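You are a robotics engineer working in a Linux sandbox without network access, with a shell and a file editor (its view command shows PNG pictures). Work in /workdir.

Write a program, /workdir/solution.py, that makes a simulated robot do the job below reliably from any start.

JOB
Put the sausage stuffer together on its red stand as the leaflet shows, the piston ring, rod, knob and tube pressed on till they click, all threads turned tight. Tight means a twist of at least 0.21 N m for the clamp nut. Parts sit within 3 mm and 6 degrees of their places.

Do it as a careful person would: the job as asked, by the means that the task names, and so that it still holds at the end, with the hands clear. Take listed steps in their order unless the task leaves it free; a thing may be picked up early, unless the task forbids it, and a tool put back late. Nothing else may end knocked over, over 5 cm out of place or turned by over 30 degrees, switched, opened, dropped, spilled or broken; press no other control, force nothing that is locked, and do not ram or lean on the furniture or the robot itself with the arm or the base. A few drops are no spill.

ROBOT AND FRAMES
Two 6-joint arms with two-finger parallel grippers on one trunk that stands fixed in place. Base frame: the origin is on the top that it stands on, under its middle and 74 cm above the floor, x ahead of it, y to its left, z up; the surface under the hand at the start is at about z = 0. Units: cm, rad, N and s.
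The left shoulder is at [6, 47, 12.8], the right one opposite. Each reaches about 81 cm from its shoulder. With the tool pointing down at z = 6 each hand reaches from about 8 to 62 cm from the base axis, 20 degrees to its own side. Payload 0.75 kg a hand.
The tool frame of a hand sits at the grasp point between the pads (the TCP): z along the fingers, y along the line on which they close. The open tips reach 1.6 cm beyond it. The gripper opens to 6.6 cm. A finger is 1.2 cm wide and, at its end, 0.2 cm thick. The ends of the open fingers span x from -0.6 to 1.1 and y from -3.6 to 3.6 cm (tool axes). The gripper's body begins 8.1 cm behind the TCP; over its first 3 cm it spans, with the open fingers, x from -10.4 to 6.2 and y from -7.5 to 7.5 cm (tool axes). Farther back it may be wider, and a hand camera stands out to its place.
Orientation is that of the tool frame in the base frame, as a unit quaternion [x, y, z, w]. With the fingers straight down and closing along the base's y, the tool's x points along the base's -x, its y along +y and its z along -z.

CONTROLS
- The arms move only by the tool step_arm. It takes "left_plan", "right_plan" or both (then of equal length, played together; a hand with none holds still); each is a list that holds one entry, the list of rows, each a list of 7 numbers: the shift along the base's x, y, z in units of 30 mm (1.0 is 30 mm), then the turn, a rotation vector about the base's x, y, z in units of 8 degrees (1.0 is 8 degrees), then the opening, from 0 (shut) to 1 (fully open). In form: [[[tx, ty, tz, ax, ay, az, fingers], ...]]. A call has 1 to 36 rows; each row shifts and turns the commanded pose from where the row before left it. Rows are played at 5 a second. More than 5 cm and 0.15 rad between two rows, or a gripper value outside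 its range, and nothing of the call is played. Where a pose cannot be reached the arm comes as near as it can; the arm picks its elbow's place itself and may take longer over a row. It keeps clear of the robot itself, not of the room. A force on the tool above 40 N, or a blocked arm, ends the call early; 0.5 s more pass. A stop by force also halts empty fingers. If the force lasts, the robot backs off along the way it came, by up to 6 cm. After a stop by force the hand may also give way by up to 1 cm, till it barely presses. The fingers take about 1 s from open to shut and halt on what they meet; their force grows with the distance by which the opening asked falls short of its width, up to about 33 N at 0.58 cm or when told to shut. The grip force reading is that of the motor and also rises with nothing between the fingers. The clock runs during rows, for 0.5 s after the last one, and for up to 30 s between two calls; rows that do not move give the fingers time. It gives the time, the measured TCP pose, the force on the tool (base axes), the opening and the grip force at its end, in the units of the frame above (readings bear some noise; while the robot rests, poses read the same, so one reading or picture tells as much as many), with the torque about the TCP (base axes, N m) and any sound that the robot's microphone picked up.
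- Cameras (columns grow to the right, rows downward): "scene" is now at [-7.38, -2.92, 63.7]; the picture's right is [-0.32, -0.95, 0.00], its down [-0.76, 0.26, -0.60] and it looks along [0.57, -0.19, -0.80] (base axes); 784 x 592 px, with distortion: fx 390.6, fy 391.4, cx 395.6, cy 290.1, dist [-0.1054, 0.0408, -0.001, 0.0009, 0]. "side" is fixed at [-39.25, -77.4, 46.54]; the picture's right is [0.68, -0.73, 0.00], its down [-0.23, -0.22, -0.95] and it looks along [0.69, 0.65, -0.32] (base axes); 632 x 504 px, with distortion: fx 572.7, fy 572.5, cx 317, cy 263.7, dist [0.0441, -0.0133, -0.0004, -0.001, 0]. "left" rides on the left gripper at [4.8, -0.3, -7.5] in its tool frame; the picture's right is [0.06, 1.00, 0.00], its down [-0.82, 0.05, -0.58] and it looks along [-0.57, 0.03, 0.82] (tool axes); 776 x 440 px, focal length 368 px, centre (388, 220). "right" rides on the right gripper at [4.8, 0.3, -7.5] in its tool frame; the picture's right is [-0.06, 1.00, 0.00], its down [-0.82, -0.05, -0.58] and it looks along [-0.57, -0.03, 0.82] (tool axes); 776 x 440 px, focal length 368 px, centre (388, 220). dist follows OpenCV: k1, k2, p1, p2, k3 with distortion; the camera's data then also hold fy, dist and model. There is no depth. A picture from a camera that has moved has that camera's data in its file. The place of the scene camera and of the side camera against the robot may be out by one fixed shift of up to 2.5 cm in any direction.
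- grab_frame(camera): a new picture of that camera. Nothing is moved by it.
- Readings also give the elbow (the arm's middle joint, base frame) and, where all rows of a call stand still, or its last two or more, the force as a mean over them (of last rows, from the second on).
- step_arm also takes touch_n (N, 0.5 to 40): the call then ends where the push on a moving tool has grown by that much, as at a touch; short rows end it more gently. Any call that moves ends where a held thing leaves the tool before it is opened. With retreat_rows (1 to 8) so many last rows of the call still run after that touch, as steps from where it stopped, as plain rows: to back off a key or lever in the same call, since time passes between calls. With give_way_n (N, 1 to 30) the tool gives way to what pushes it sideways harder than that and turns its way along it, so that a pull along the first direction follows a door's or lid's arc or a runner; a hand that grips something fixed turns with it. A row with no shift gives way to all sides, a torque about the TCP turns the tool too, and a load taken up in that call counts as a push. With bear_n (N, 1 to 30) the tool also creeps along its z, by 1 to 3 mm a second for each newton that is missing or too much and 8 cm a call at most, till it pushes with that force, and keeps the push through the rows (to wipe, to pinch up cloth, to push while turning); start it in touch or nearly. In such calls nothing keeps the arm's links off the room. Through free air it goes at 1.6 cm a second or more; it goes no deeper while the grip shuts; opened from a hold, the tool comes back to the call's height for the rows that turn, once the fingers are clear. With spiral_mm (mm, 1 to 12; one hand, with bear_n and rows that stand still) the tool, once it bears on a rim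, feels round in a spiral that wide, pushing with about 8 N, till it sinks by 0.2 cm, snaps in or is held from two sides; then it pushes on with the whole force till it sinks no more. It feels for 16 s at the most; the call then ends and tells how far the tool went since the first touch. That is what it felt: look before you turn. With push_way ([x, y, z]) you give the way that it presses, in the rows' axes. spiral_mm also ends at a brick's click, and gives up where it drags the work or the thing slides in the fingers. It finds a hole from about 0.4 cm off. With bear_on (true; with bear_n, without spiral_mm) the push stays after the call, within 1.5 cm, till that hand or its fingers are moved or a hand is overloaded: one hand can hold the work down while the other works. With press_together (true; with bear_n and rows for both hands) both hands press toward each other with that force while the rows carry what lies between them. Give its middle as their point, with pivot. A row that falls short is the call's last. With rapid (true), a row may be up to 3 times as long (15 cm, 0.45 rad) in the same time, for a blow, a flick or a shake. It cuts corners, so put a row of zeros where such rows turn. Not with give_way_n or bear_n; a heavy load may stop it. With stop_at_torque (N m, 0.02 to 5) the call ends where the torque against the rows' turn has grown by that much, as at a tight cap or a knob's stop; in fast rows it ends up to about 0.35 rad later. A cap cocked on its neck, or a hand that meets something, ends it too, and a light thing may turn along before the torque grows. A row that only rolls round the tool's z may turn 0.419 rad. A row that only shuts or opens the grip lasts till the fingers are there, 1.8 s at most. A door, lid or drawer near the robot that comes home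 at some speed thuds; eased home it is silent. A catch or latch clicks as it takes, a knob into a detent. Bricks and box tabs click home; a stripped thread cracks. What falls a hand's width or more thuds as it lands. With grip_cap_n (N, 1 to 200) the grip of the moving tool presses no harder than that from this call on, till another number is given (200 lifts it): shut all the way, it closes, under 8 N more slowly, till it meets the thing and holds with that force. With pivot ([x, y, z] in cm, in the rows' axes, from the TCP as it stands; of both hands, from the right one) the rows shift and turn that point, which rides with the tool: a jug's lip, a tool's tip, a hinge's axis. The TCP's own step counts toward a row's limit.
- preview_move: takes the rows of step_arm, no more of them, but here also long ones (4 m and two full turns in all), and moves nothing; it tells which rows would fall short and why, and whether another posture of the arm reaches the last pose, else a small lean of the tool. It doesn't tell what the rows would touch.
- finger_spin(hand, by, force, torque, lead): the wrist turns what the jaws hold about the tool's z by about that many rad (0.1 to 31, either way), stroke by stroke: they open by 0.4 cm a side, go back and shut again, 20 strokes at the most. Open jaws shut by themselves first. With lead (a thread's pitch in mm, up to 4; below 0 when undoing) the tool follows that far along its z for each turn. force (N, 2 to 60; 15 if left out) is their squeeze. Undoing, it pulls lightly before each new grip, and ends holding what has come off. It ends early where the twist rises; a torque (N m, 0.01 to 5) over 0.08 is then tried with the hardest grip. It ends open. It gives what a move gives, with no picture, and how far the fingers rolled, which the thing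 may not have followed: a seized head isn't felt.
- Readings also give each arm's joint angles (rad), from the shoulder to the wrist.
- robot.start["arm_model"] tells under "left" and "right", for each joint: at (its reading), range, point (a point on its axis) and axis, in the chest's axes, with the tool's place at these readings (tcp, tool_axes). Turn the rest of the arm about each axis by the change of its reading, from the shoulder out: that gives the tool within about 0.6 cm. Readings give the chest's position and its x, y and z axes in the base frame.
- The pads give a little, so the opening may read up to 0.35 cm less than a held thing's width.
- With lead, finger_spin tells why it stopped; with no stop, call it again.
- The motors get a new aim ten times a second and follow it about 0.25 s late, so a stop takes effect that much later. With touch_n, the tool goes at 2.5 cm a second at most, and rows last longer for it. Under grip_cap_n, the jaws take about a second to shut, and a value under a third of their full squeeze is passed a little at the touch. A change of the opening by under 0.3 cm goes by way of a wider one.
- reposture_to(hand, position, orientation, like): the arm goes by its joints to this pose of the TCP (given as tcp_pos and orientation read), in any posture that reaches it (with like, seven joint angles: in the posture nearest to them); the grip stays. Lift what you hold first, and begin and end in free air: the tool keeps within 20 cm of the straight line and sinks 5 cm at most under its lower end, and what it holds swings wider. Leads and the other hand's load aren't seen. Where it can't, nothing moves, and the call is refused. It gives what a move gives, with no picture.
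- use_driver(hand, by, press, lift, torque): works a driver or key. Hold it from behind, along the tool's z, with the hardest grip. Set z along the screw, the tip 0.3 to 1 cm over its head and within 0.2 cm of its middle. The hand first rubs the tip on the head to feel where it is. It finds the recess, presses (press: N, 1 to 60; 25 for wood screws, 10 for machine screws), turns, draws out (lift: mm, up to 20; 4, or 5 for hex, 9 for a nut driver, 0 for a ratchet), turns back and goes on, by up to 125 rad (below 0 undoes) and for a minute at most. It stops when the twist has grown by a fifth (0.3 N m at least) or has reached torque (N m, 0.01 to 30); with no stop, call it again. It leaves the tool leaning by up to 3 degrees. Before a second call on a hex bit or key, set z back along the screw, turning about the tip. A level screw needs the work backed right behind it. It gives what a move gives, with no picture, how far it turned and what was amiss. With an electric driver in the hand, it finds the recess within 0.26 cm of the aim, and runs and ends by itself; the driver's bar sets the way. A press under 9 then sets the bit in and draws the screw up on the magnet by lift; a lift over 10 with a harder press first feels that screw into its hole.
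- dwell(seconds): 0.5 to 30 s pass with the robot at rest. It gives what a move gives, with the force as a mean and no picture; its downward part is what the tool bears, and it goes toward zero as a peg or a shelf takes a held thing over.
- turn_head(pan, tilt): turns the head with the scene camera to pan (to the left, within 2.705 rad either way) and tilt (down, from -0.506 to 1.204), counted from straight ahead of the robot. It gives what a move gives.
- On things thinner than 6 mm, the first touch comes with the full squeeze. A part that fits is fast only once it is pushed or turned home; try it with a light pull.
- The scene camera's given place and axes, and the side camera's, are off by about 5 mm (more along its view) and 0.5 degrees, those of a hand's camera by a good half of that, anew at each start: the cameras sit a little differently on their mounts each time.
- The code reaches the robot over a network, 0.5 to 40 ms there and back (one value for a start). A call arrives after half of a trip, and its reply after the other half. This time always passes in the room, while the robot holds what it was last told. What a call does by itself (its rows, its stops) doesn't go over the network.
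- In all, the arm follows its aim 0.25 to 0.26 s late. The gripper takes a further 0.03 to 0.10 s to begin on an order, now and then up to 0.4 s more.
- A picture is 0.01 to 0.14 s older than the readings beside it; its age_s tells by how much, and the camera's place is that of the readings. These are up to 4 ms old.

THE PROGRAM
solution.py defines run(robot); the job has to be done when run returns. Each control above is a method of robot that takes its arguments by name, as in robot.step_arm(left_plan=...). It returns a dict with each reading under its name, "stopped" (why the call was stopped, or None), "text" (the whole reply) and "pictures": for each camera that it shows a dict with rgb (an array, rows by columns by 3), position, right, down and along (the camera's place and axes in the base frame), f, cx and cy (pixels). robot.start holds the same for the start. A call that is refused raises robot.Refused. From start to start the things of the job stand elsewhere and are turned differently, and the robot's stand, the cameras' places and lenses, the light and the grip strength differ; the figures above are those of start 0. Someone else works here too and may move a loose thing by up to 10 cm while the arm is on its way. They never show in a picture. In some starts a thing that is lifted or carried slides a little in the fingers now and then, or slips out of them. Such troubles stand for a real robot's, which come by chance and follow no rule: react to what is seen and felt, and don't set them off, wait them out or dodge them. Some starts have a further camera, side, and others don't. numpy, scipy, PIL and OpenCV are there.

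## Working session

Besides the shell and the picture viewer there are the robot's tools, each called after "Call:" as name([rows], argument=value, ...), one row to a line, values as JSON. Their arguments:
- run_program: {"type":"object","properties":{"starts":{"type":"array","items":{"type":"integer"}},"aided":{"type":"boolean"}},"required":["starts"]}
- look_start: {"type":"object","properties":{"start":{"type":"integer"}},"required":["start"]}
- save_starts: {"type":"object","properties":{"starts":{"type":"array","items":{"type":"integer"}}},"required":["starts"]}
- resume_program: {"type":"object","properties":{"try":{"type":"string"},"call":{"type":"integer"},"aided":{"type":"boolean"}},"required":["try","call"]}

Start 0 reads:
t: 0.0
left_tcp_pos: [30.05, 47.04, 34.58]
left_orientation: [0.001, 1.0, 0.002, -0.004]
left_force: [0.7, -0.6, 0.2]
left_ft_torque: [-0.04, 0.0, 0.0]
left_gripper_width: 6.6
left_finger_force: 0.1
left_joint angles: [0.0, -0.314, 0.0, 1.496, -0.003, 1.967, -0.003]
left_elbow: [2.41, 46.99, 43.22]
right_tcp_pos: [27.64, -31.4, 34.95]
right_orientation: [-0.001, 1.0, -0.003, -0.003]
right_force: [-0.4, 0.0, 0.2]
right_ft_torque: [0.0, -0.03, 0.03]
right_gripper_width: 6.6
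right_finger_force: 0.1
right_joint angles: [0.625, -0.225, 0.0, 1.4, -0.002, 1.974, 0.621]
right_elbow: [5.3, -47.48, 43.4]
chest position: [-0.01, -0.03, 12.79]
chest axes: [[1.0, 0.0004, 0.0], [-0.0004, 1.0, 0.0], [0.0, 0.0, 1.0]]
head pan, tilt: [-0.326, 0.93]
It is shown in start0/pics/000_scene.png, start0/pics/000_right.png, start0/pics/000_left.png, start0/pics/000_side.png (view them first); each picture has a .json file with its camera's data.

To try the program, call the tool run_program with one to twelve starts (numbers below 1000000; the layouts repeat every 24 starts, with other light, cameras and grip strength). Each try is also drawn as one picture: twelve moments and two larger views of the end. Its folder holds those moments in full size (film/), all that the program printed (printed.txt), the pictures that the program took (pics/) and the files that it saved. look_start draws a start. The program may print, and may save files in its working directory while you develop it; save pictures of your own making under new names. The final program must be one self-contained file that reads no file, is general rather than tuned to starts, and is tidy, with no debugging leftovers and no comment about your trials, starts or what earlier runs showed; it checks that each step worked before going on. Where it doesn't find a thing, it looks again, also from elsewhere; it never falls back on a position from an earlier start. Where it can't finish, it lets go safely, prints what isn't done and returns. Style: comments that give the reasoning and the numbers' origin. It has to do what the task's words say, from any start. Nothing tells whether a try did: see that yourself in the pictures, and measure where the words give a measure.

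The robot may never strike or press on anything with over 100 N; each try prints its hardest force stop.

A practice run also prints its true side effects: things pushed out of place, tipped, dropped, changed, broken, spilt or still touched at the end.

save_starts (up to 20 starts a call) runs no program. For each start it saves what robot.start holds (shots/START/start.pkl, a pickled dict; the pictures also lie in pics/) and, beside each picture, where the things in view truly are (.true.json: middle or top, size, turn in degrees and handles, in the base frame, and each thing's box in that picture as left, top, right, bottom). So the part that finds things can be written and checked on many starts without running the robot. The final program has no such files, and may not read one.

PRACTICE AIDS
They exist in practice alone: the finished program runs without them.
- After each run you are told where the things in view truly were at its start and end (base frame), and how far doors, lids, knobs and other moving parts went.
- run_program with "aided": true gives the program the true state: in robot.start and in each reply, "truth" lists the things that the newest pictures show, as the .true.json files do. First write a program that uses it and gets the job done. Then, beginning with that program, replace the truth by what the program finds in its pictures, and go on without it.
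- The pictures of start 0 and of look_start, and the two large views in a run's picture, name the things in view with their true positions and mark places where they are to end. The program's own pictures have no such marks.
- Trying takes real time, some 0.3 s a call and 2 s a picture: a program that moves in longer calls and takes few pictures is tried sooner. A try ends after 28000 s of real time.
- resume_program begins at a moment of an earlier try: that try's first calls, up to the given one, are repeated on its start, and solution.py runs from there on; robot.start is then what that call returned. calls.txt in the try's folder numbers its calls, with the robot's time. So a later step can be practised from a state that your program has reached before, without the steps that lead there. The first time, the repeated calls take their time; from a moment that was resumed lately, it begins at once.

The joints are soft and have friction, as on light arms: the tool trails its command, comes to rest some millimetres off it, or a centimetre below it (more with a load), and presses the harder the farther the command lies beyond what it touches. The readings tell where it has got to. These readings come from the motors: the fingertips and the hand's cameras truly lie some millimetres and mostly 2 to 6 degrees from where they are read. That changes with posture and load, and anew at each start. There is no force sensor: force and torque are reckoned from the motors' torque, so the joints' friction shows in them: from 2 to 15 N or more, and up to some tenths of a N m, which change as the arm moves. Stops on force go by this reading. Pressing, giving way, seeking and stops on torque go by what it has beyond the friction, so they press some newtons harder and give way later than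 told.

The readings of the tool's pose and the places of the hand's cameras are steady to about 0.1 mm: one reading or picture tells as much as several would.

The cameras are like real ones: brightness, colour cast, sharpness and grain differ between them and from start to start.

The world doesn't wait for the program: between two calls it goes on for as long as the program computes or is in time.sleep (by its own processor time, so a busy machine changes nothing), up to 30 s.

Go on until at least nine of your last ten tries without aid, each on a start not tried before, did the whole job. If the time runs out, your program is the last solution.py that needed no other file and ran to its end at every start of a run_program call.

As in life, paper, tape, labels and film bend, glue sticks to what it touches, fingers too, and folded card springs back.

```bash
cd /workdir; ls -laR . | head -60; cat start0/pics/*.json; nproc; free -g; python3 -c "import cv2,scipy,numpy;print(cv2.__version__,scipy.__version__,numpy.__version__)"; pip list 2>/dev/null
```

```text
.:
total 16
drwxr-xr-x  4 agent agent 4096 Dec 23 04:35 .
drwxr-xr-x 22 root  root  4096 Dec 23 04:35 ..
drwxr-xr-x  2 agent agent 4096 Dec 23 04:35 pics
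drwxr-xr-x  3 agent agent 4096 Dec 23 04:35 start0

./pics:
total 8
drwxr-xr-x 2 agent agent 4096 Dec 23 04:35 .
drwxr-xr-x 4 agent agent 4096 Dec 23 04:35 ..

./start0:
total 12
drwxr-xr-x 3 agent agent 4096 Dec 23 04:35 .
drwxr-xr-x 4 agent agent 4096 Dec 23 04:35 ..
drwxr-xr-x 2 agent agent 4096 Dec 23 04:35 pics

./start0/pics:
total 2004
drwxr-xr-x 2 agent agent   4096 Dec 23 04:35 .
drwxr-xr-x 3 agent agent   4096 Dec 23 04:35 ..
-rw-r--r-- 1 agent agent    190 Jan  1  1970 000_left.json
-rw-r--r-- 1 agent agent 420410 Jan  1  1970 000_left.png
-rw-r--r-- 1 agent agent    197 Jan  1  1970 000_right.json
-rw-r--r-- 1 agent agent 445265 Jan  1  1970 000_right.png
-rw-r--r-- 1 agent agent    271 Jan  1  1970 000_scene.json
-rw-r--r-- 1 agent agent 713295 Jan  1  1970 000_scene.png
-rw-r--r-- 1 agent agent    272 Jan  1  1970 000_side.json
-rw-r--r-- 1 agent agent 438416 Jan  1  1970 000_side.png
{"position": [25.3, 46.71, 42.09], "right": [-0.0561, 0.9984, 0.0037], "down": [0.8205, 0.0439, 0.57], "along": [0.569, 0.0351, -0.8216], "f": 368.0, "cx": 388.0, "cy": 220.0, "age_s": 0.03}{"position": [22.92, -31.08, 42.48], "right": [0.059, 0.9982, -0.0047], "down": [0.8192, -0.0457, 0.5718], "along": [0.5706, -0.0376, -0.8204], "f": 368.0, "cx": 388.0, "cy": 220.0, "age_s": 0.039}{"position": [-7.38, -2.92, 63.7], "right": [-0.32, -0.9474, 0.0], "down": [-0.7591, 0.2564, -0.5983], "along": [0.5668, -0.1914, -0.8013], "f": 390.6, "cx": 395.6, "cy": 290.1, "fy": 391.4, "dist": [-0.1054, 0.0408, -0.001, 0.0009, 0], "model": "radial", "age_s": 0.044}{"position": [-39.25, -77.4, 46.54], "right": [0.682, -0.7313, 0.0], "down": [-0.2347, -0.2188, -0.9471], "along": [0.6927, 0.646, -0.3209], "f": 572.7, "cx": 317.0, "cy": 263.7, "fy": 572.5, "dist": [0.0441, -0.0133, -0.0004, -0.001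, 0], "model": "radial", "age_s": 0.03}2
               total        used        free      shared  buff/cache   available
Mem:               3           0           3           0           0           3
Swap:              0           0           0
4.12.0 1.16.1 2.3.5
```

View /workdir/start0/pics/000_scene.png

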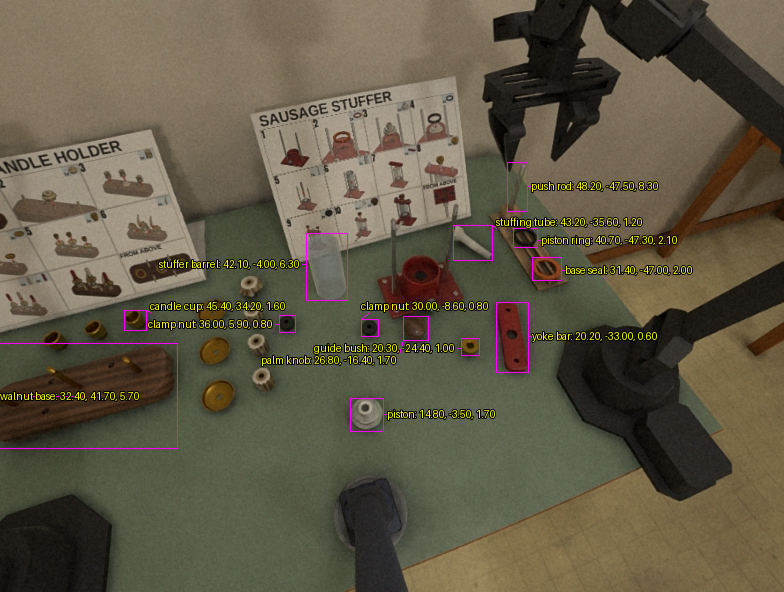

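View /workdir/start0/pics/000_right.png

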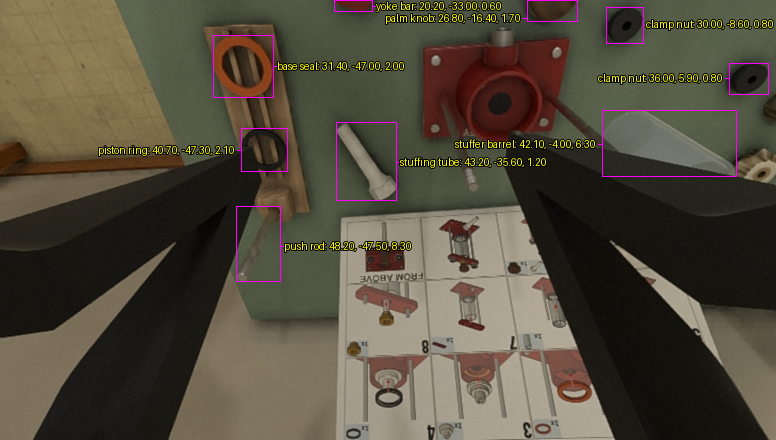

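View /workdir/start0/pics/000_left.png

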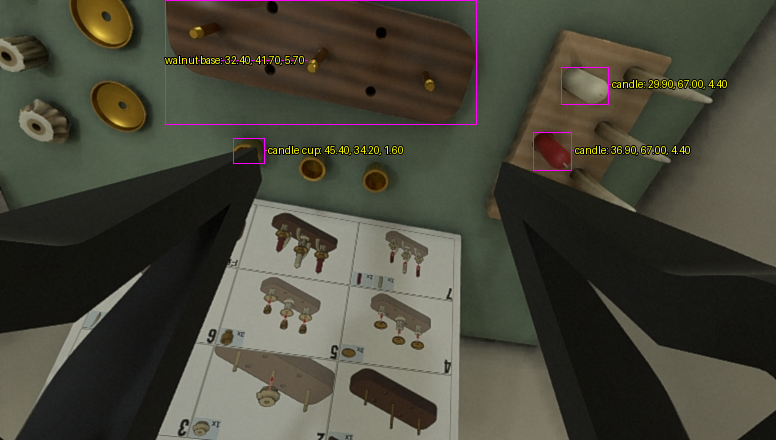

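View /workdir/start0/pics/000_side.png

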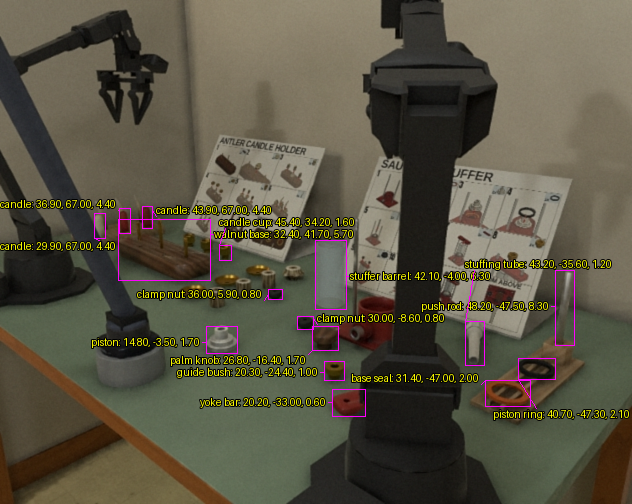

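Call:
save_starts(starts=[0,1,2,3,4,5,6,7,8,9,10,11,12,13,14,15,16,17,18,19])

```text
shots/0: start.pkl, pics/000_scene.true.json, pics/000_right.true.json, pics/000_left.true.json, pics/000_side.true.json
shots/1: start.pkl, pics/000_scene.true.json, pics/000_right.true.json, pics/000_left.true.json, pics/000_side.true.json
shots/2: start.pkl, pics/000_scene.true.json, pics/000_right.true.json, pics/000_left.true.json, pics/000_side.true.json
shots/3: start.pkl, pics/000_scene.true.json, pics/000_right.true.json, pics/000_left.true.json, pics/000_side.true.json
shots/4: start.pkl, pics/000_scene.true.json, pics/000_right.true.json, pics/000_left.true.json, pics/000_side.true.json
shots/5: start.pkl, pics/000_scene.true.json, pics/000_right.true.json, pics/000_left.true.json, pics/000_side.true.json
shots/6: start.pkl, pics/000_scene.true.json, pics/000_right.true.json, pics/000_left.true.json, pics/000_side.true.json
shots/7: start.pkl, pics/000_scene.true.json, pics/000_right.true.json, pics/000_left.true.json, pics/000_side.true.json
shots/8: start.pkl, pics/000_scene.true.json, pics/000_right.true.json, pics/000_left.true.json, pics/000_side.true.json
shots/9: start.pkl, pics/000_scene.true.json, pics/000_right.true.json, pics/000_left.true.json, pics/000_side.true.json
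shots/10: start.pkl, pics/000_scene.true.json, pics/000_right.true.json, pics/000_left.true.json, pics/000_side.true.json
shots/11: start.pkl, pics/000_scene.true.json, pics/000_right.true.json, pics/000_left.true.json, pics/000_side.true.json
shots/12: start.pkl, pics/000_scene.true.json, pics/000_right.true.json, pics/000_left.true.json, pics/000_side.true.json
shots/13: start.pkl, pics/000_scene.true.json, pics/000_right.true.json, pics/000_left.true.json, pics/000_side.true.json
shots/14: start.pkl, pics/000_scene.true.json, pics/000_right.true.json, pics/000_left.true.json, pics/000_side.true.json
shots/15: start.pkl, pics/000_scene.true.json, pics/000_right.true.json, pics/000_left.true.json, pics/000_side.true.json
shots/16: start.pkl, pics/000_scene.true.json, pics/000_right.true.json, pics/000_left.true.json, pics/000_side.true.json
shots/17: start.pkl, pics/000_scene.true.json, pics/000_right.true.json, pics/000_left.true.json, pics/000_side.true.json
shots/18: start.pkl, pics/000_scene.true.json, pics/000_right.true.json, pics/000_left.true.json, pics/000_side.true.json
shots/19: start.pkl, pics/000_scene.true.json, pics/000_right.true.json, pics/000_left.true.json, pics/000_side.true.json
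```

Call:
save_starts(starts=[20,21,22,23,24,25,26,27])

```text
shots/20: start.pkl, pics/000_scene.true.json, pics/000_right.true.json, pics/000_left.true.json, pics/000_side.true.json
shots/21: start.pkl, pics/000_scene.true.json, pics/000_right.true.json, pics/000_left.true.json, pics/000_side.true.json
shots/22: start.pkl, pics/000_scene.true.json, pics/000_right.true.json, pics/000_left.true.json, pics/000_side.true.json
shots/23: start.pkl, pics/000_scene.true.json, pics/000_right.true.json, pics/000_left.true.json, pics/000_side.true.json
shots/24: start.pkl, pics/000_scene.true.json, pics/000_right.true.json, pics/000_left.true.json, pics/000_side.true.json
shots/25: start.pkl, pics/000_scene.true.json, pics/000_right.true.json, pics/000_left.true.json, pics/000_side.true.json
shots/26: start.pkl, pics/000_scene.true.json, pics/000_right.true.json, pics/000_left.true.json, pics/000_side.true.json
shots/27: start.pkl, pics/000_scene.true.json, pics/000_right.true.json, pics/000_left.true.json, pics/000_side.true.json
```

```bash
cd /workdir; ls shots/0 shots/0/pics; cat shots/0/pics/000_scene.true.json; echo; cat shots/0/pics/000_right.true.json; python3 -c "
import pickle
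d=pickle.load(open('shots/0/start.pkl','rb'))
for k,v in d.items():
    if k!='pictures': print(k,':',v)
for k,v in d['pictures'].items():
    print(k,{a:(b if a!='rgb' else b.shape) for a,b in v.items()})
"
```

```text
shots/0:
pics
start.pkl

shots/0/pics:
000_left.json
000_left.png
000_left.true.json
000_right.json
000_right.png
000_right.true.json
000_scene.json
000_scene.png
000_scene.true.json
000_side.json
000_side.png
000_side.true.json
{"time_s": 0.0, "things": [{"name": "base seal", "centre": [31.4, -47.0, 2.0], "size": [6.0, 5.8, 0.5], "yaw": 89.0, "tilt": 0, "foot_top_z": [1.7, 2.2], "box": [532, 257, 561, 280]}, {"name": "stuffer barrel", "centre": [42.1, -4.0, 6.3], "size": [6.0, 6.0, 12.5], "yaw": -154.0, "tilt": 0, "foot_top_z": [0.0, 12.5], "box": [306, 233, 347, 300]}, {"name": "piston", "centre": [14.8, -3.5, 1.7], "size": [5.2, 5.2, 3.4], "yaw": 92.0, "tilt": 0, "foot_top_z": [0.0, 3.4], "box": [350, 398, 383, 431]}, {"name": "yoke bar", "centre": [20.2, -33.0, 0.6], "size": [14.2, 4.0, 1.2], "yaw": -20.0, "tilt": 0, "foot_top_z": [0.0, 1.2], "box": [496, 302, 528, 372]}, {"name": "guide bush", "centre": [20.3, -24.4, 1.0], "size": [3.0, 2.9, 2.0], "yaw": 6.0, "tilt": 0, "foot_top_z": [0.0, 2.0], "box": [461, 338, 479, 355]}, {"name": "piston ring", "centre": [40.7, -47.3, 2.1], "size": [5.2, 5.1, 0.7], "yaw": 89.0, "tilt": 0, "foot_top_z": [1.7, 2.4], "box": [513, 228, 537, 247]}, {"name": "push rod", "centre": [48.2, -47.5, 8.3], "size": [1.2, 1.2, 15.0], "yaw": 89.0, "tilt": 0, "foot_top_z": [0.8, 15.8], "box": [507, 162, 527, 211]}, {"name": "clamp nut", "centre": [30.0, -8.6, 0.8], "size": [3.0, 2.9, 1.6], "yaw": -50.0, "tilt": 0, "foot_top_z": [0.0, 1.6], "box": [361, 319, 378, 336]}, {"name": "clamp nut", "centre": [36.0, 5.9, 0.8], "size": [3.0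, 2.9, 1.6], "yaw": 88.0, "tilt": 0, "foot_top_z": [0.0, 1.6], "box": [279, 315, 295, 332]}, {"name": "palm knob", "centre": [26.8, -16.4, 1.7], "size": [4.4, 4.4, 3.3], "yaw": 33.0, "tilt": 0, "foot_top_z": [0.0, 3.3], "box": [403, 316, 428, 340]}, {"name": "stuffing tube", "centre": [43.2, -35.6, 1.2], "size": [3.3, 3.3, 10.0], "yaw": -60.0, "tilt": 95, "foot_top_z": [-1.4, 3.8], "box": [453, 225, 492, 260]}, {"name": "walnut base", "centre": [32.4, 41.7, 5.7], "size": [29.0, 9.5, 11.3], "yaw": -90.0, "tilt": 0, "foot_top_z": [0.0, 11.3], "box": [-7, 343, 177, 448]}, {"name": "candle", "centre": [29.9, 67.0, 4.4], "size": [2.2, 2.2, 7.7], "yaw": 90.0, "tilt": 0, "foot_top_z": [0.5, 8.2]}, {"name": "candle", "centre": [36.9, 67.0, 4.4], "size": [2.2, 2.2, 7.7], "yaw": 90.0, "tilt": 0, "foot_top_z": [0.5, 8.2]}, {"name": "candle cup", "centre": [45.4, 34.2, 1.6], "size": [3.0, 3.0, 3.2], "yaw": 90.0, "tilt": 0, "foot_top_z": [0.0, 3.2], "box": [124, 310, 146, 330]}, {"name": "candle", "centre": [43.9, 67.0, 4.4], "size": [2.2, 2.2, 7.7], "yaw": 90.0, "tilt": 0, "foot_top_z": [0.5, 8.2]}]}
{"time_s": 0.0, "things": [{"name": "base seal", "centre": [31.4, -47.0, 2.0], "size": [6.0, 5.8, 0.5], "yaw": 89.0, "tilt": 0, "foot_top_z": [1.7, 2.2], "box": [213, 35, 273, 97]}, {"name": "stuffer barrel", "centre": [42.1, -4.0, 6.3], "size": [6.0, 6.0, 12.5], "yaw": -154.0, "tilt": 0, "foot_top_z": [0.0, 12.5], "box": [602, 110, 736, 176]}, {"name": "piston", "centre": [14.8, -3.5, 1.7], "size": [5.2, 5.2, 3.4], "yaw": 92.0, "tilt": 0, "foot_top_z": [0.0, 3.4]}, {"name": "yoke bar", "centre": [20.2, -33.0, 0.6], "size": [14.2, 4.0, 1.2], "yaw": -20.0, "tilt": 0, "foot_top_z": [0.0, 1.2], "box": [334, 0, 372, 11]}, {"name": "guide bush", "centre": [20.3, -24.4, 1.0], "size": [3.0, 2.9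, 2.0], "yaw": 6.0, "tilt": 0, "foot_top_z": [0.0, 2.0]}, {"name": "piston ring", "centre": [40.7, -47.3, 2.1], "size": [5.2, 5.1, 0.7], "yaw": 89.0, "tilt": 0, "foot_top_z": [1.7, 2.4], "box": [241, 128, 287, 171]}, {"name": "push rod", "centre": [48.2, -47.5, 8.3], "size": [1.2, 1.2, 15.0], "yaw": 89.0, "tilt": 0, "foot_top_z": [0.8, 15.8], "box": [236, 206, 280, 281]}, {"name": "clamp nut", "centre": [30.0, -8.6, 0.8], "size": [3.0, 2.9, 1.6], "yaw": -50.0, "tilt": 0, "foot_top_z": [0.0, 1.6], "box": [606, 7, 643, 43]}, {"name": "clamp nut", "centre": [36.0, 5.9, 0.8], "size": [3.0, 2.9, 1.6], "yaw": 88.0, "tilt": 0, "foot_top_z": [0.0, 1.6], "box": [729, 63, 768, 94]}, {"name": "palm knob", "centre": [26.8, -16.4, 1.7], "size": [4.4, 4.4, 3.3], "yaw": 33.0, "tilt": 0, "foot_top_z": [0.0, 3.3], "box": [527, 0, 577, 21]}, {"name": "stuffing tube", "centre": [43.2, -35.6, 1.2], "size": [3.3, 3.3, 10.0], "yaw": -60.0, "tilt": 95, "foot_top_z": [-1.4, 3.8], "box": [336, 122, 396, 200]}, {"name": "walnut base", "centre": [32.4, 41.7, 5.7], "size": [29.0, 9.5, 11.3], "yaw": -90.0, "tilt": 0, "foot_top_z": [0.0, 11.3]}, {"name": "candle", "centre": [29.9, 67.0, 4.4], "size": [2.2, 2.2, 7.7], "yaw": 90.0, "tilt": 0, "foot_top_z": [0.5, 8.2]}, {"name": "candle", "centre": [36.9, 67.0, 4.4], "size": [2.2, 2.2, 7.7], "yaw": 90.0, "tilt": 0, "foot_top_z": [0.5, 8.2]}, {"name": "candle cup", "centre": [45.4, 34.2, 1.6], "size": [3.0, 3.0, 3.2], "yaw": 90.0, "tilt": 0, "foot_top_z": [0.0, 3.2]}, {"name": "candle", "centre": [43.9, 67.0, 4.4], "size": [2.2, 2.2, 7.7], "yaw": 90.0, "tilt": 0, "foot_top_z": [0.5, 8.2]}]}stopped : None
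text : t: 0.0
left_tcp_pos: [30.05, 47.04, 34.58]
left_orientation: [0.001, 1.0, 0.002, -0.004]
left_force: [0.7, -0.6, 0.2]
left_ft_torque: [-0.04, 0.0, 0.0]
left_gripper_width: 6.6
left_finger_force: 0.1
left_joint angles: [0.0, -0.314, 0.0, 1.496, -0.003, 1.967, -0.003]
left_elbow: [2.41, 46.99, 43.22]
right_tcp_pos: [27.64, -31.4, 34.95]
right_orientation: [-0.001, 1.0, -0.003, -0.003]
right_force: [-0.4, 0.0, 0.2]
right_ft_torque: [0.0, -0.03, 0.03]
right_gripper_width: 6.6
right_finger_force: 0.1
right_joint angles: [0.625, -0.225, 0.0, 1.4, -0.002, 1.974, 0.621]
right_elbow: [5.3, -47.48, 43.4]
chest position: [-0.01, -0.03, 12.79]
chest axes: [[1.0, 0.0004, 0.0], [-0.0004, 1.0, 0.0], [0.0, 0.0, 1.0]]
head pan, tilt: [-0.326, 0.93]
t : 0.0
left_tcp_pos : [30.05, 47.04, 34.58]
left_orientation : [0.001, 1.0, 0.002, -0.004]
left_force : [0.7, -0.6, 0.2]
left_ft_torque : [-0.04, 0.0, 0.0]
left_gripper_width : 6.6
left_finger_force : 0.1
left_joint angles : [0.0, -0.314, 0.0, 1.496, -0.003, 1.967, -0.003]
left_elbow : [2.41, 46.99, 43.22]
right_tcp_pos : [27.64, -31.4, 34.95]
right_orientation : [-0.001, 1.0, -0.003, -0.003]
right_force : [-0.4, 0.0, 0.2]
right_ft_torque : [0.0, -0.03, 0.03]
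right_gripper_width : 6.6
right_finger_force : 0.1
right_joint angles : [0.625, -0.225, 0.0, 1.4, -0.002, 1.974, 0.621]
right_elbow : [5.3, -47.48, 43.4]
chest position : [-0.01, -0.03, 12.79]
chest axes : [[1.0, 0.0004, 0.0], [-0.0004, 1.0, 0.0], [0.0, 0.0, 1.0]]
head pan, tilt : [-0.326, 0.93]
arm_model : {'left': {'at': [0.00087, -0.31364, 0.0, 1.49627, -0.00297, 1.96629, -0.00384], 'range': [[-3.05433, 3.05433], [-1.81514, 1.22173], [0.0, 0.0], [0.03491, 3.10669], [-3.05433, 3.05433], [-1.8326, 2.19911], [-3.05433, 3.05433]], 'point': [[6.0, 47.0, -4.8], [6.0, 47.0, 0.0], [6.0, 47.0, 0.0], [2.41, 47.0, 30.38], [20.92, 46.99, 37.95], [30.18, 46.98, 41.73], [30.1, 47.01, 31.26]], 'axis': [[0.0, 0.0, -1.0], [0.0008, 1.0, 0.0], [0.0, 0.0, 0.0], [0.0008, 1.0, 0.0], [-0.9256, 0.0008, -0.3785], [-0.0003, 1.0, 0.0027], [0.0074, -0.0027, 1.0]], 'slides': [False, False, False, False, False, False, False], 'tcp': [30.04, 47.03, 21.76], 'tool_axes': [[-1.0, 0.0028, 0.0066], [0.0028, 1.0, 0.0027], [-0.0066, 0.0027, -1.0]]}, 'right': {'at': [0.62483, -0.22462, 0.0, 1.40045, -0.00122, 1.97309, 0.62169], 'range': [[-3.05433, 3.05433], [-1.81514, 1.22173], [0.0, 0.0], [0.03491, 3.10669], [-3.05433, 3.05433], [-1.8326, 2.19911], [-3.05433, 3.05433]], 'point': [[6.0, -47.0, -4.8], [6.0, -47.0, 0.0], [6.0, -47.0, 0.0], [5.29, -47.51, 30.58], [20.26, -36.71, 38.27], [27.75, -31.31, 42.12], [27.69, -31.37, 31.65]], 'axis': [[0.0, 0.0, 1.0], [-0.585, 0.811, 0.0], [0.0, 0.0, 0.0], [-0.585, 0.811, 0.0], [0.7486, 0.5399, 0.3848], [-0.5846, 0.8113, -0.0012], [-0.0052, -0.0053, -1.0]], 'slides': [False, False, False, False, False, False, False], 'tcp': [27.65, -31.42, 22.15], 'tool_axes': [[-1.0, -0.0018, 0.0045], [-0.0019, 1.0, -0.0053], [-0.0045, -0.0053, -1.0]]}}
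scene {'position': array([-7.38, -2.92, 63.7 ]), 'right': array([-0.32  , -0.9474,  0.    ]), 'down': array([-0.7591,  0.2564, -0.5983]), 'along': array([ 0.5668, -0.1914, -0.8013]), 'f': 390.6, 'cx': 395.6, 'cy': 290.1, 'fy': 391.4, 'dist': array([-0.1054,  0.0408, -0.001 ,  0.0009,  0.    ]), 'model': 'radial', 'age_s': 0.044, 'rgb': (592, 784, 3)}
right {'position': array([ 22.92, -31.08,  42.48]), 'right': array([ 0.059 ,  0.9982, -0.0047]), 'down': array([ 0.8192, -0.0457,  0.5718]), 'along': array([ 0.5706, -0.0376, -0.8204]), 'f': 368.0, 'cx': 388.0, 'cy': 220.0, 'age_s': 0.039, 'rgb': (440, 776, 3)}
left {'position': array([25.3 , 46.71, 42.09]), 'right': array([-0.0561,  0.9984,  0.0037]), 'down': array([0.8205, 0.0439, 0.57  ]), 'along': array([ 0.569 ,  0.0351, -0.8216]), 'f': 368.0, 'cx': 388.0, 'cy': 220.0, 'age_s': 0.03, 'rgb': (440, 776, 3)}
side {'position': array([-39.25, -77.4 ,  46.54]), 'right': array([ 0.682 , -0.7313,  0.    ]), 'down': array([-0.2347, -0.2188, -0.9471]), 'along': array([ 0.6927,  0.646 , -0.3209]), 'f': 572.7, 'cx': 317.0, 'cy': 263.7, 'fy': 572.5, 'dist': array([ 0.0441, -0.0133, -0.0004, -0.001 ,  0.    ]), 'model': 'radial', 'age_s': 0.03, 'rgb': (504, 632, 3)}
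```

```bash
cd /workdir; mkdir -p v; cat > mont.py <<'E'
import sys,cv2,numpy as np
def mont(files,cols,out,scale=1.0,crop=None,labels=None):
    ims=[]
    for i,f in enumerate(files):
        im=cv2.imread(f) if isinstance(f,str) else f
        if crop: im=im[crop[1]:crop[3],crop[0]:crop[2]]
        im=cv2.resize(im,None,fx=scale,fy=scale,interpolation=cv2.INTER_AREA if scale<1 else cv2.INTER_CUBIC)
        im=im.copy()
        lab=labels[i] if labels else (f if isinstance(f,str) else str(i))
        cv2.putText(im,str(lab)[-30:],(3,14),0,0.45,(0,255,255),1)
        ims.append(im)
    h=max(i.shape[0] for i in ims);w=max(i.shape[1] for i in ims)
    rows=(len(ims)+cols-1)//cols
    M=np.zeros((rows*h,cols*w,3),np.uint8)
    for i,im in enumerate(ims):
        M[(i//cols)*h:(i//cols)*h+im.shape[0],(i%cols)*w:(i%cols)*w+im.shape[1]]=im
    cv2.imwrite(out,M)
if __name__=='__main__':
    mont(sys.argv[4:],int(sys.argv[2]),sys.argv[1],float(sys.argv[3]))
E
python3 mont.py v/a.png 3 0.8 shots/{0,1,2,3,4,5,6,7,8}/pics/000_scene.png
python3 mont.py v/b.png 3 0.8 shots/{9,10,11,12,13,14,15,16,17}/pics/000_scene.png
python3 - <<'E'
import json
for s in range(28):
    d=json.load(open(f'shots/{s}/pics/000_scene.true.json'))
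    print(s,' '.join(f"{t['name'].split()[-1] if t['name']!='stuffing tube' else 'tube'}({t['centre'][0]:.0f},{t['centre'][1]:.0f}"+(f",{t['yaw']:.0f}" if t['name'] in('yoke bar','stuffing tube') else '')+")" for t in d['things'][:11]))
E
```

```text
0 seal(31,-47) barrel(42,-4) piston(15,-4) bar(20,-33,-20) bush(20,-24) ring(41,-47) rod(48,-48) nut(30,-9) nut(36,6) knob(27,-16) tube(43,-36,-60)
1 seal(25,-39) barrel(26,7) piston(38,-2) bar(17,-30,-175) bush(21,-3) ring(34,-40) rod(42,-42) nut(42,-13) nut(19,-21) knob(9,-10) tube(40,-28,-58)
2 seal(30,-47) barrel(34,-6) piston(15,-14) bar(13,-31,174) bush(21,6) ring(39,-45) rod(46,-44) nut(31,6) nut(46,-10) knob(47,-22) tube(45,-32,-65)
3 seal(22,-44) barrel(16,-0) piston(25,5) bar(22,-13,24) bush(46,-22) ring(30,-48) rod(37,-50) nut(35,-5) nut(38,2) knob(20,-26) tube(40,-33,-98)
4 seal(26,-48) barrel(47,-4) piston(24,-15) bar(34,-4,-179) bush(31,6) ring(35,-47) rod(42,-47) nut(22,-6) nut(45,5) knob(24,-29) tube(37,-36,-84)
5 seal(20,-40) barrel(38,4) piston(15,-7) bar(15,-19,176) bush(28,-5) ring(29,-42) rod(37,-45) nut(37,-6) nut(16,0) knob(21,-27) tube(32,-28,-88)
6 seal(19,-40) barrel(46,-17) piston(11,-15) bar(26,-9,-115) bush(46,5) ring(28,-40) rod(36,-41) nut(31,-28) nut(28,2) knob(39,-3) tube(44,-26,-74)
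7 seal(24,-39) barrel(41,6) piston(31,4) bar(10,-21,-31) bush(40,-4) ring(33,-39) rod(40,-38) nut(27,-4) nut(21,-24) knob(41,-18) tube(38,-28,-63)
8 seal(24,-40) barrel(38,6) piston(21,-24) bar(16,-7,-138) bush(29,8) ring(33,-41) rod(40,-42) nut(27,-2) nut(24,9) knob(41,-20) tube(33,-29,-67)
9 seal(10,-34) barrel(30,3) piston(20,-2) bar(12,-22,168) bush(39,-5) ring(20,-34) rod(27,-34) nut(12,-8) nut(13,-14) knob(24,-11) tube(37,-28,-53)
10 seal(31,-44) barrel(38,5) piston(47,5) bar(27,-32,-9) bush(20,-20) ring(40,-43) rod(48,-43) nut(19,-13) nut(30,-6) knob(12,-0) tube(44,-23,-58)
11 seal(26,-42) barrel(25,-1) piston(35,1) bar(18,-31,-4) bush(47,-2) ring(35,-41) rod(43,-40) nut(16,10) nut(25,-18) knob(46,9) tube(43,-27,-36)
12 seal(22,-45) barrel(31,-6) piston(21,-15) bar(15,-28,-130) bush(38,5) ring(31,-46) rod(39,-47) nut(30,-36) nut(27,-14) knob(20,-2) tube(42,-33,-82)
13 seal(30,-41) barrel(36,-1) piston(21,4) bar(27,-30,178) bush(47,-11) ring(39,-44) rod(46,-46) nut(16,-20) nut(24,-8) knob(26,-22) tube(41,-28,-41)
14 seal(24,-48) barrel(40,1) piston(25,1) bar(41,-13,64) bush(7,-12) ring(33,-47) rod(40,-46) nut(28,-7) nut(22,-22) knob(10,-18) tube(39,-28,-51)
15 seal(22,-44) barrel(23,-2) piston(34,-2) bar(24,-31,1) bush(20,-10) ring(31,-43) rod(39,-42) nut(40,-10) nut(42,-23) knob(14,-23) tube(38,-33,-89)
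16 seal(26,-44) barrel(47,-19) piston(17,-3) bar(21,-29,-102) bush(46,5) ring(36,-45) rod(43,-45) nut(32,-33) nut(24,-16) knob(41,-2) tube(45,-33,-69)
17 seal(23,-41) barrel(21,3) piston(9,-15) bar(10,-26,-155) bush(42,1) ring(32,-43) rod(40,-45) nut(30,-4) nut(44,-12) knob(20,-14) tube(40,-26,-35)
18 seal(24,-45) barrel(40,-20) piston(18,8) bar(14,-29,-137) bush(31,-3) ring(33,-43) rod(40,-41) nut(13,-13) nut(21,1) knob(34,9) tube(34,-33,-90)
19 seal(25,-42) barrel(27,1) piston(12,-2) bar(10,-25,-10) bush(18,-12) ring(34,-40) rod(41,-39) nut(27,-6) nut(15,9) knob(36,-5) tube(35,-29,-95)
20 seal(25,-39) barrel(40,6) piston(12,8) bar(15,-11,93) bush(27,3) ring(34,-40) rod(42,-42) nut(35,-3) nut(37,-32) knob(42,-8) tube(28,-26,-100)
21 seal(22,-39) barrel(14,4) piston(30,6) bar(14,-9,155) bush(42,-18) ring(31,-39) rod(38,-39) nut(32,-3) nut(10,-18) knob(22,-22) tube(38,-26,-53)
22 seal(24,-41) barrel(21,-8) piston(20,-19) bar(19,-30,5) bush(37,-3) ring(33,-40) rod(40,-40) nut(33,10) nut(44,-4) knob(23,3) tube(34,-26,-70)
23 seal(26,-40) barrel(17,-2) piston(28,-5) bar(20,-20,-8) bush(44,-18) ring(35,-41) rod(42,-41) nut(24,-29) nut(35,6) knob(42,2) tube(43,-28,-31)
24 seal(31,-47) barrel(42,-4) piston(15,-4) bar(20,-33,-20) bush(20,-24) ring(41,-47) rod(48,-48) nut(30,-9) nut(36,6) knob(27,-16) tube(43,-36,-60)
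25 seal(25,-39) barrel(26,7) piston(38,-2) bar(17,-30,-175) bush(21,-3) ring(34,-40) rod(42,-42) nut(42,-13) nut(19,-21) knob(9,-10) tube(40,-28,-58)
26 seal(30,-47) barrel(34,-6) piston(15,-14) bar(13,-31,174) bush(21,6) ring(39,-45) rod(46,-44) nut(31,6) nut(46,-10) knob(47,-22) tube(45,-32,-65)
27 seal(22,-44) barrel(16,-0) piston(25,5) bar(22,-13,24) bush(46,-22) ring(30,-48) rod(37,-50) nut(35,-5) nut(38,2) knob(20,-26) tube(40,-33,-98)
```

View /workdir/v/a.png

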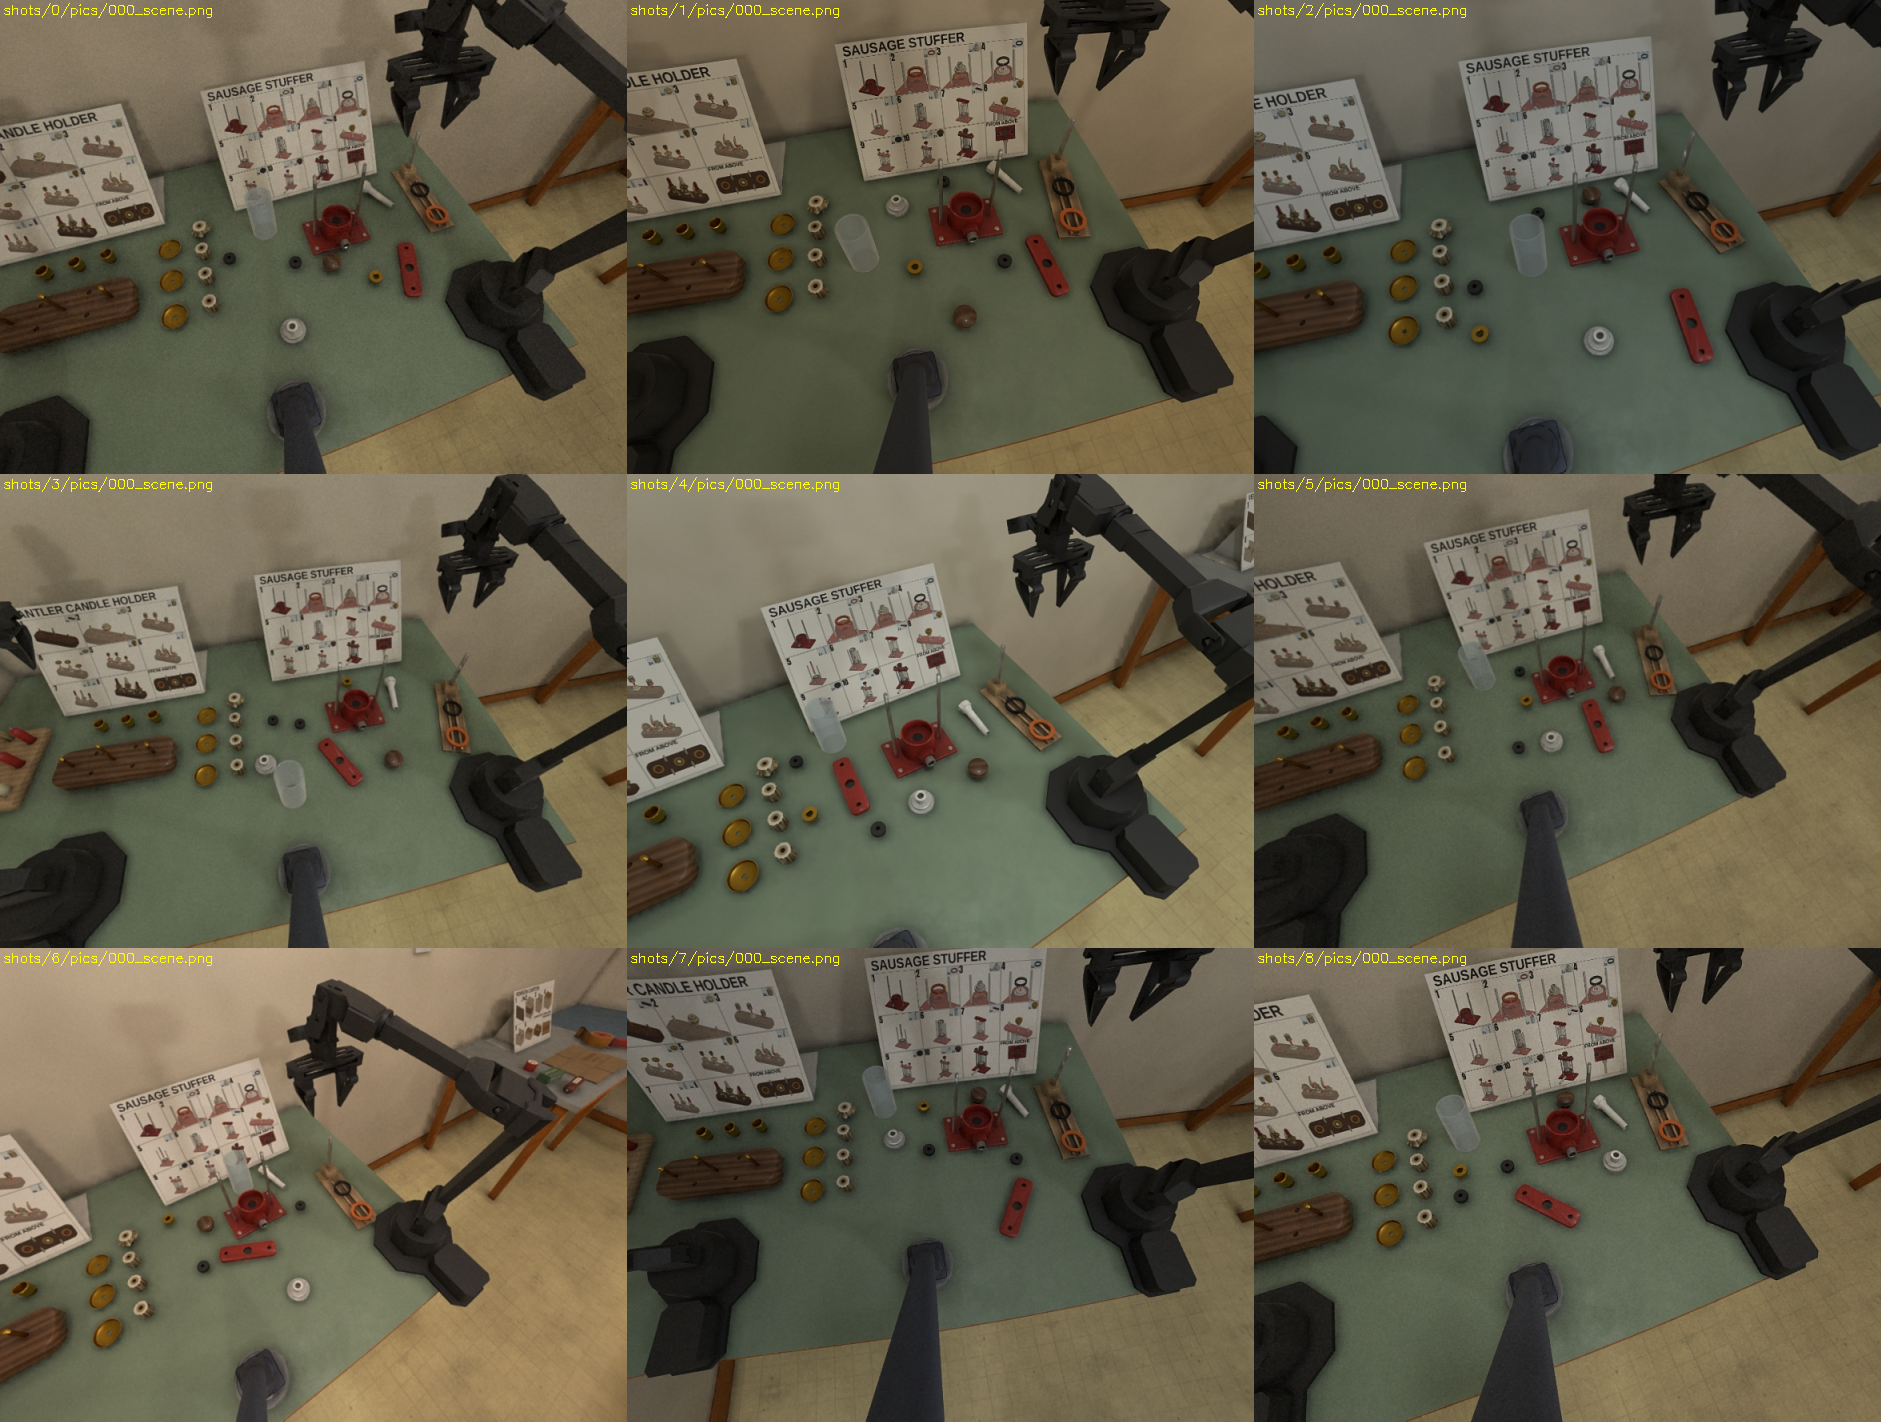

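```bash
cd /workdir; cat > solution.py <<'E'
import numpy as np, cv2, pickle, os
from scipy.spatial.transform import Rotation as Ro
def rot(v): return Ro.from_rotvec(v).as_matrix()
DOWN=np.diag([-1.,1,-1])
def run(robot):
    print(os.getcwd(), os.listdir('.'))
    print([k for k in dir(robot) if not k.startswith('_')])
    st={'r':robot.start}
    def pose():
        r=st['r']; return np.array(r['right_tcp_pos']),Ro.from_quat(r['right_orientation']).as_matrix()
    def go(p,R,g=1.0):
        p0,R0=pose()
        d=np.array(p)-p0; w=Ro.from_matrix(R@R0.T).as_rotvec()
        n=int(max(np.linalg.norm(d)/2.5,np.linalg.norm(w)/0.12,1))+1
        rows=[list(d/n/3)+list(np.degrees(w)/n/8)+[g]]*n+[[0]*6+[g]]*2
        r=robot.step_arm(right_plan=[rows]); st['r']=r
        print(r['text']); print(list(r.keys()), list(r['pictures'].keys()))
        print('err',pose()[0]-p, np.degrees(Ro.from_matrix(pose()[1]@R.T).as_rotvec()))
    def snap():
        r=robot.grab_frame(camera='right'); print(r['text'],list(r.keys()))
    R=rot([0,-0.45,0])@DOWN
    go([46,-25,28],R); snap()
    go([52,-29,24],R); snap()
    go([52,-17,24],R); snap()
    go([48,-29,22],rot([0,-0.2,0])@DOWN); snap()
    go([48,-16,22],rot([0,-0.2,0])@DOWN); snap()
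    go([30,-20,26],DOWN); snap()
    go([25,-20,14],DOWN); snap()
    go([14,-20,10],rot([0,-0.6,0])@DOWN); snap()
E
```

```text
(no output)
```

Call:
run_program(starts=[0], aided=true)

```text
start 0: the program ran to its end; ended at 18 s after 16 calls; force stops 0; side effects: none; picture: runs/003_start0/film.png
truly, at the start (base frame, cm): base seal middle [31.4, -47.0, 2.0], turned 89.0 degrees; stuffer barrel middle [42.1, -4.0, 6.3], turned -154.0 degrees; piston middle [14.8, -3.5, 1.7], turned 92.0 degrees; yoke bar middle [20.2, -33.0, 0.6], turned -20.0 degrees; guide bush middle [20.3, -24.4, 1.0], turned 6.0 degrees; piston ring middle [40.7, -47.3, 2.1], turned 89.0 degrees; push rod middle [48.2, -47.5, 8.3], turned 89.0 degrees; clamp nut middle [30.0, -8.6, 0.8], turned -50.0 degrees; clamp nut middle [36.0, 5.9, 0.8], turned 88.0 degrees; palm knob middle [26.8, -16.4, 1.7], turned 33.0 degrees; stuffing tube middle [43.2, -35.6, 1.2], turned -60.0 degrees; walnut base middle [32.4, 41.7, 5.7], turned -90.0 degrees; candle middle [29.9, 67.0, 4.4], turned 90.0 degrees; candle middle [36.9, 67.0, 4.4], turned 90.0 degrees; candle cup middle [45.4, 34.2, 1.6], turned 90.0 degrees; candle middle [43.9, 67.0, 4.4], turned 90.0 degrees
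truly, at the end (base frame, cm): base seal middle [31.4, -47.0, 2.0], turned 89.0 degrees; stuffer barrel middle [42.1, -4.0, 6.3], turned -154.0 degrees; piston middle [14.8, -3.5, 1.7], turned 92.0 degrees; yoke bar middle [20.2, -33.0, 0.6], turned -20.0 degrees; guide bush middle [20.3, -24.4, 1.0], turned 6.0 degrees; piston ring middle [40.7, -47.3, 2.1], turned 89.0 degrees; push rod middle [48.2, -47.5, 8.3], turned 89.0 degrees; clamp nut middle [30.0, -8.6, 0.8], turned -50.0 degrees; clamp nut middle [36.0, 5.9, 0.8], turned 88.0 degrees; palm knob middle [26.8, -16.4, 1.7], turned 33.0 degrees; stuffing tube middle [43.2, -35.6, 1.2], turned -60.0 degrees; walnut base middle [32.4, 41.7, 5.7], turned -90.0 degrees; antler sleeve middle [25.4, 11.5, 1.7], turned 90.0 degrees; candle middle [29.9, 67.0, 4.4], turned 90.0 degrees; candle middle [36.9, 67.0, 4.4], turned 90.0 degrees; antler sleeve middle [32.4, 11.5, 1.7], turned 140.0 degrees
ce: [7.81, 10.3, 1.72]
right_ft_torque: [-0.32, 0.14, 0.05]
right_gripper_width: 6.6
right_finger_force: 0.0
right_joint angles: [0.962, -0.061, 0.0, 1.936, 0.002, 1.274, 0.956]
right_elbow: [8.39, -43.6, 43.1]
right joints allow a turn about the tool's z of: [2.094, -4.014]
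chest position: [-0.01, -0.03, 12.79]
chest axes: [[1.0, 0.0, 0.0], [0.0, 1.0, 0.0], [0.0, 0.0, 1.0]]
head pan, tilt: [-0.326, 0.93]
['stopped', 'text', 't', 'left_tcp_pos', 'left_orientation', 'left_force', 'left_mean force', 'left_ft_torque', 'left_gripper_width', 'left_finger_force', 'left_joint angles', 'left_elbow', 'right_tcp_pos', 'right_orientation', 'right_force', 'right_mean force', 'right_ft_torque', 'right_gripper_width', 'right_finger_force', 'right_joint angles', 'right_elbow', "right joints allow a turn about the tool's z of", 'chest position', 'chest axes', 'head pan, tilt', 'truth', 'pictures'] []
err [-0.35 -0.31  0.13] [-0.34377216  0.34377216  0.22918144]
taken ['stopped', 'text', 'taken', 'truth', 'pictures']
t: 17.6
left_tcp_pos: [30.04, 47.09, 34.6]
left_orientation: [0.0, 1.0, 0.001, -0.004]
left_force: [-1.1, 0.4, -1.8]
left_mean force: [-0.31, -0.58, -0.14]
left_ft_torque: [0.06, -0.07, 0.06]
left_gripper_width: 6.6
left_finger_force: 0.0
left_joint angles: [-0.003, -0.312, 0.0, 1.496, -0.002, 1.969, -0.005]
left_elbow: [2.41, 46.99, 43.22]
right_tcp_pos: [13.96, -19.98, 11.07]
right_orientation: [0.001, 0.954, 0.017, 0.3]
right_force: [1.4, 1.2, 4.9]
right_mean force: [0.48, 1.5, 3.76]
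right_ft_torque: [0.22, 0.24, 0.14]
right_gripper_width: 6.6
right_finger_force: 0.0
right_joint angles: [1.702, -0.157, 0.0, 2.288, -0.674, 1.161, 2.026]
right_elbow: [5.8, -45.8, 43.4]
right joints allow a turn about the tool's z of: [0.873, -5.061]
chest position: [-0.01, -0.03, 12.79]
chest axes: [[1.0, 0.0, 0.0], [0.0, 1.0, 0.0], [0.0, 0.0, 1.0]]
head pan, tilt: [-0.326, 0.93]
['stopped', 'text', 't', 'left_tcp_pos', 'left_orientation', 'left_force', 'left_mean force', 'left_ft_torque', 'left_gripper_width', 'left_finger_force', 'left_joint angles', 'left_elbow', 'right_tcp_pos', 'right_orientation', 'right_force', 'right_mean force', 'right_ft_torque', 'right_gripper_width', 'right_finger_force', 'right_joint angles', 'right_elbow', "right joints allow a turn about the tool's z of", 'chest position', 'chest axes', 'head pan, tilt', 'truth', 'pictures'] []
err [-0.04  0.02  1.07] [ 1.89462747 -0.53559679  0.46614617]
taken ['stopped', 'text', 'taken', 'truth', 'pictures']
```

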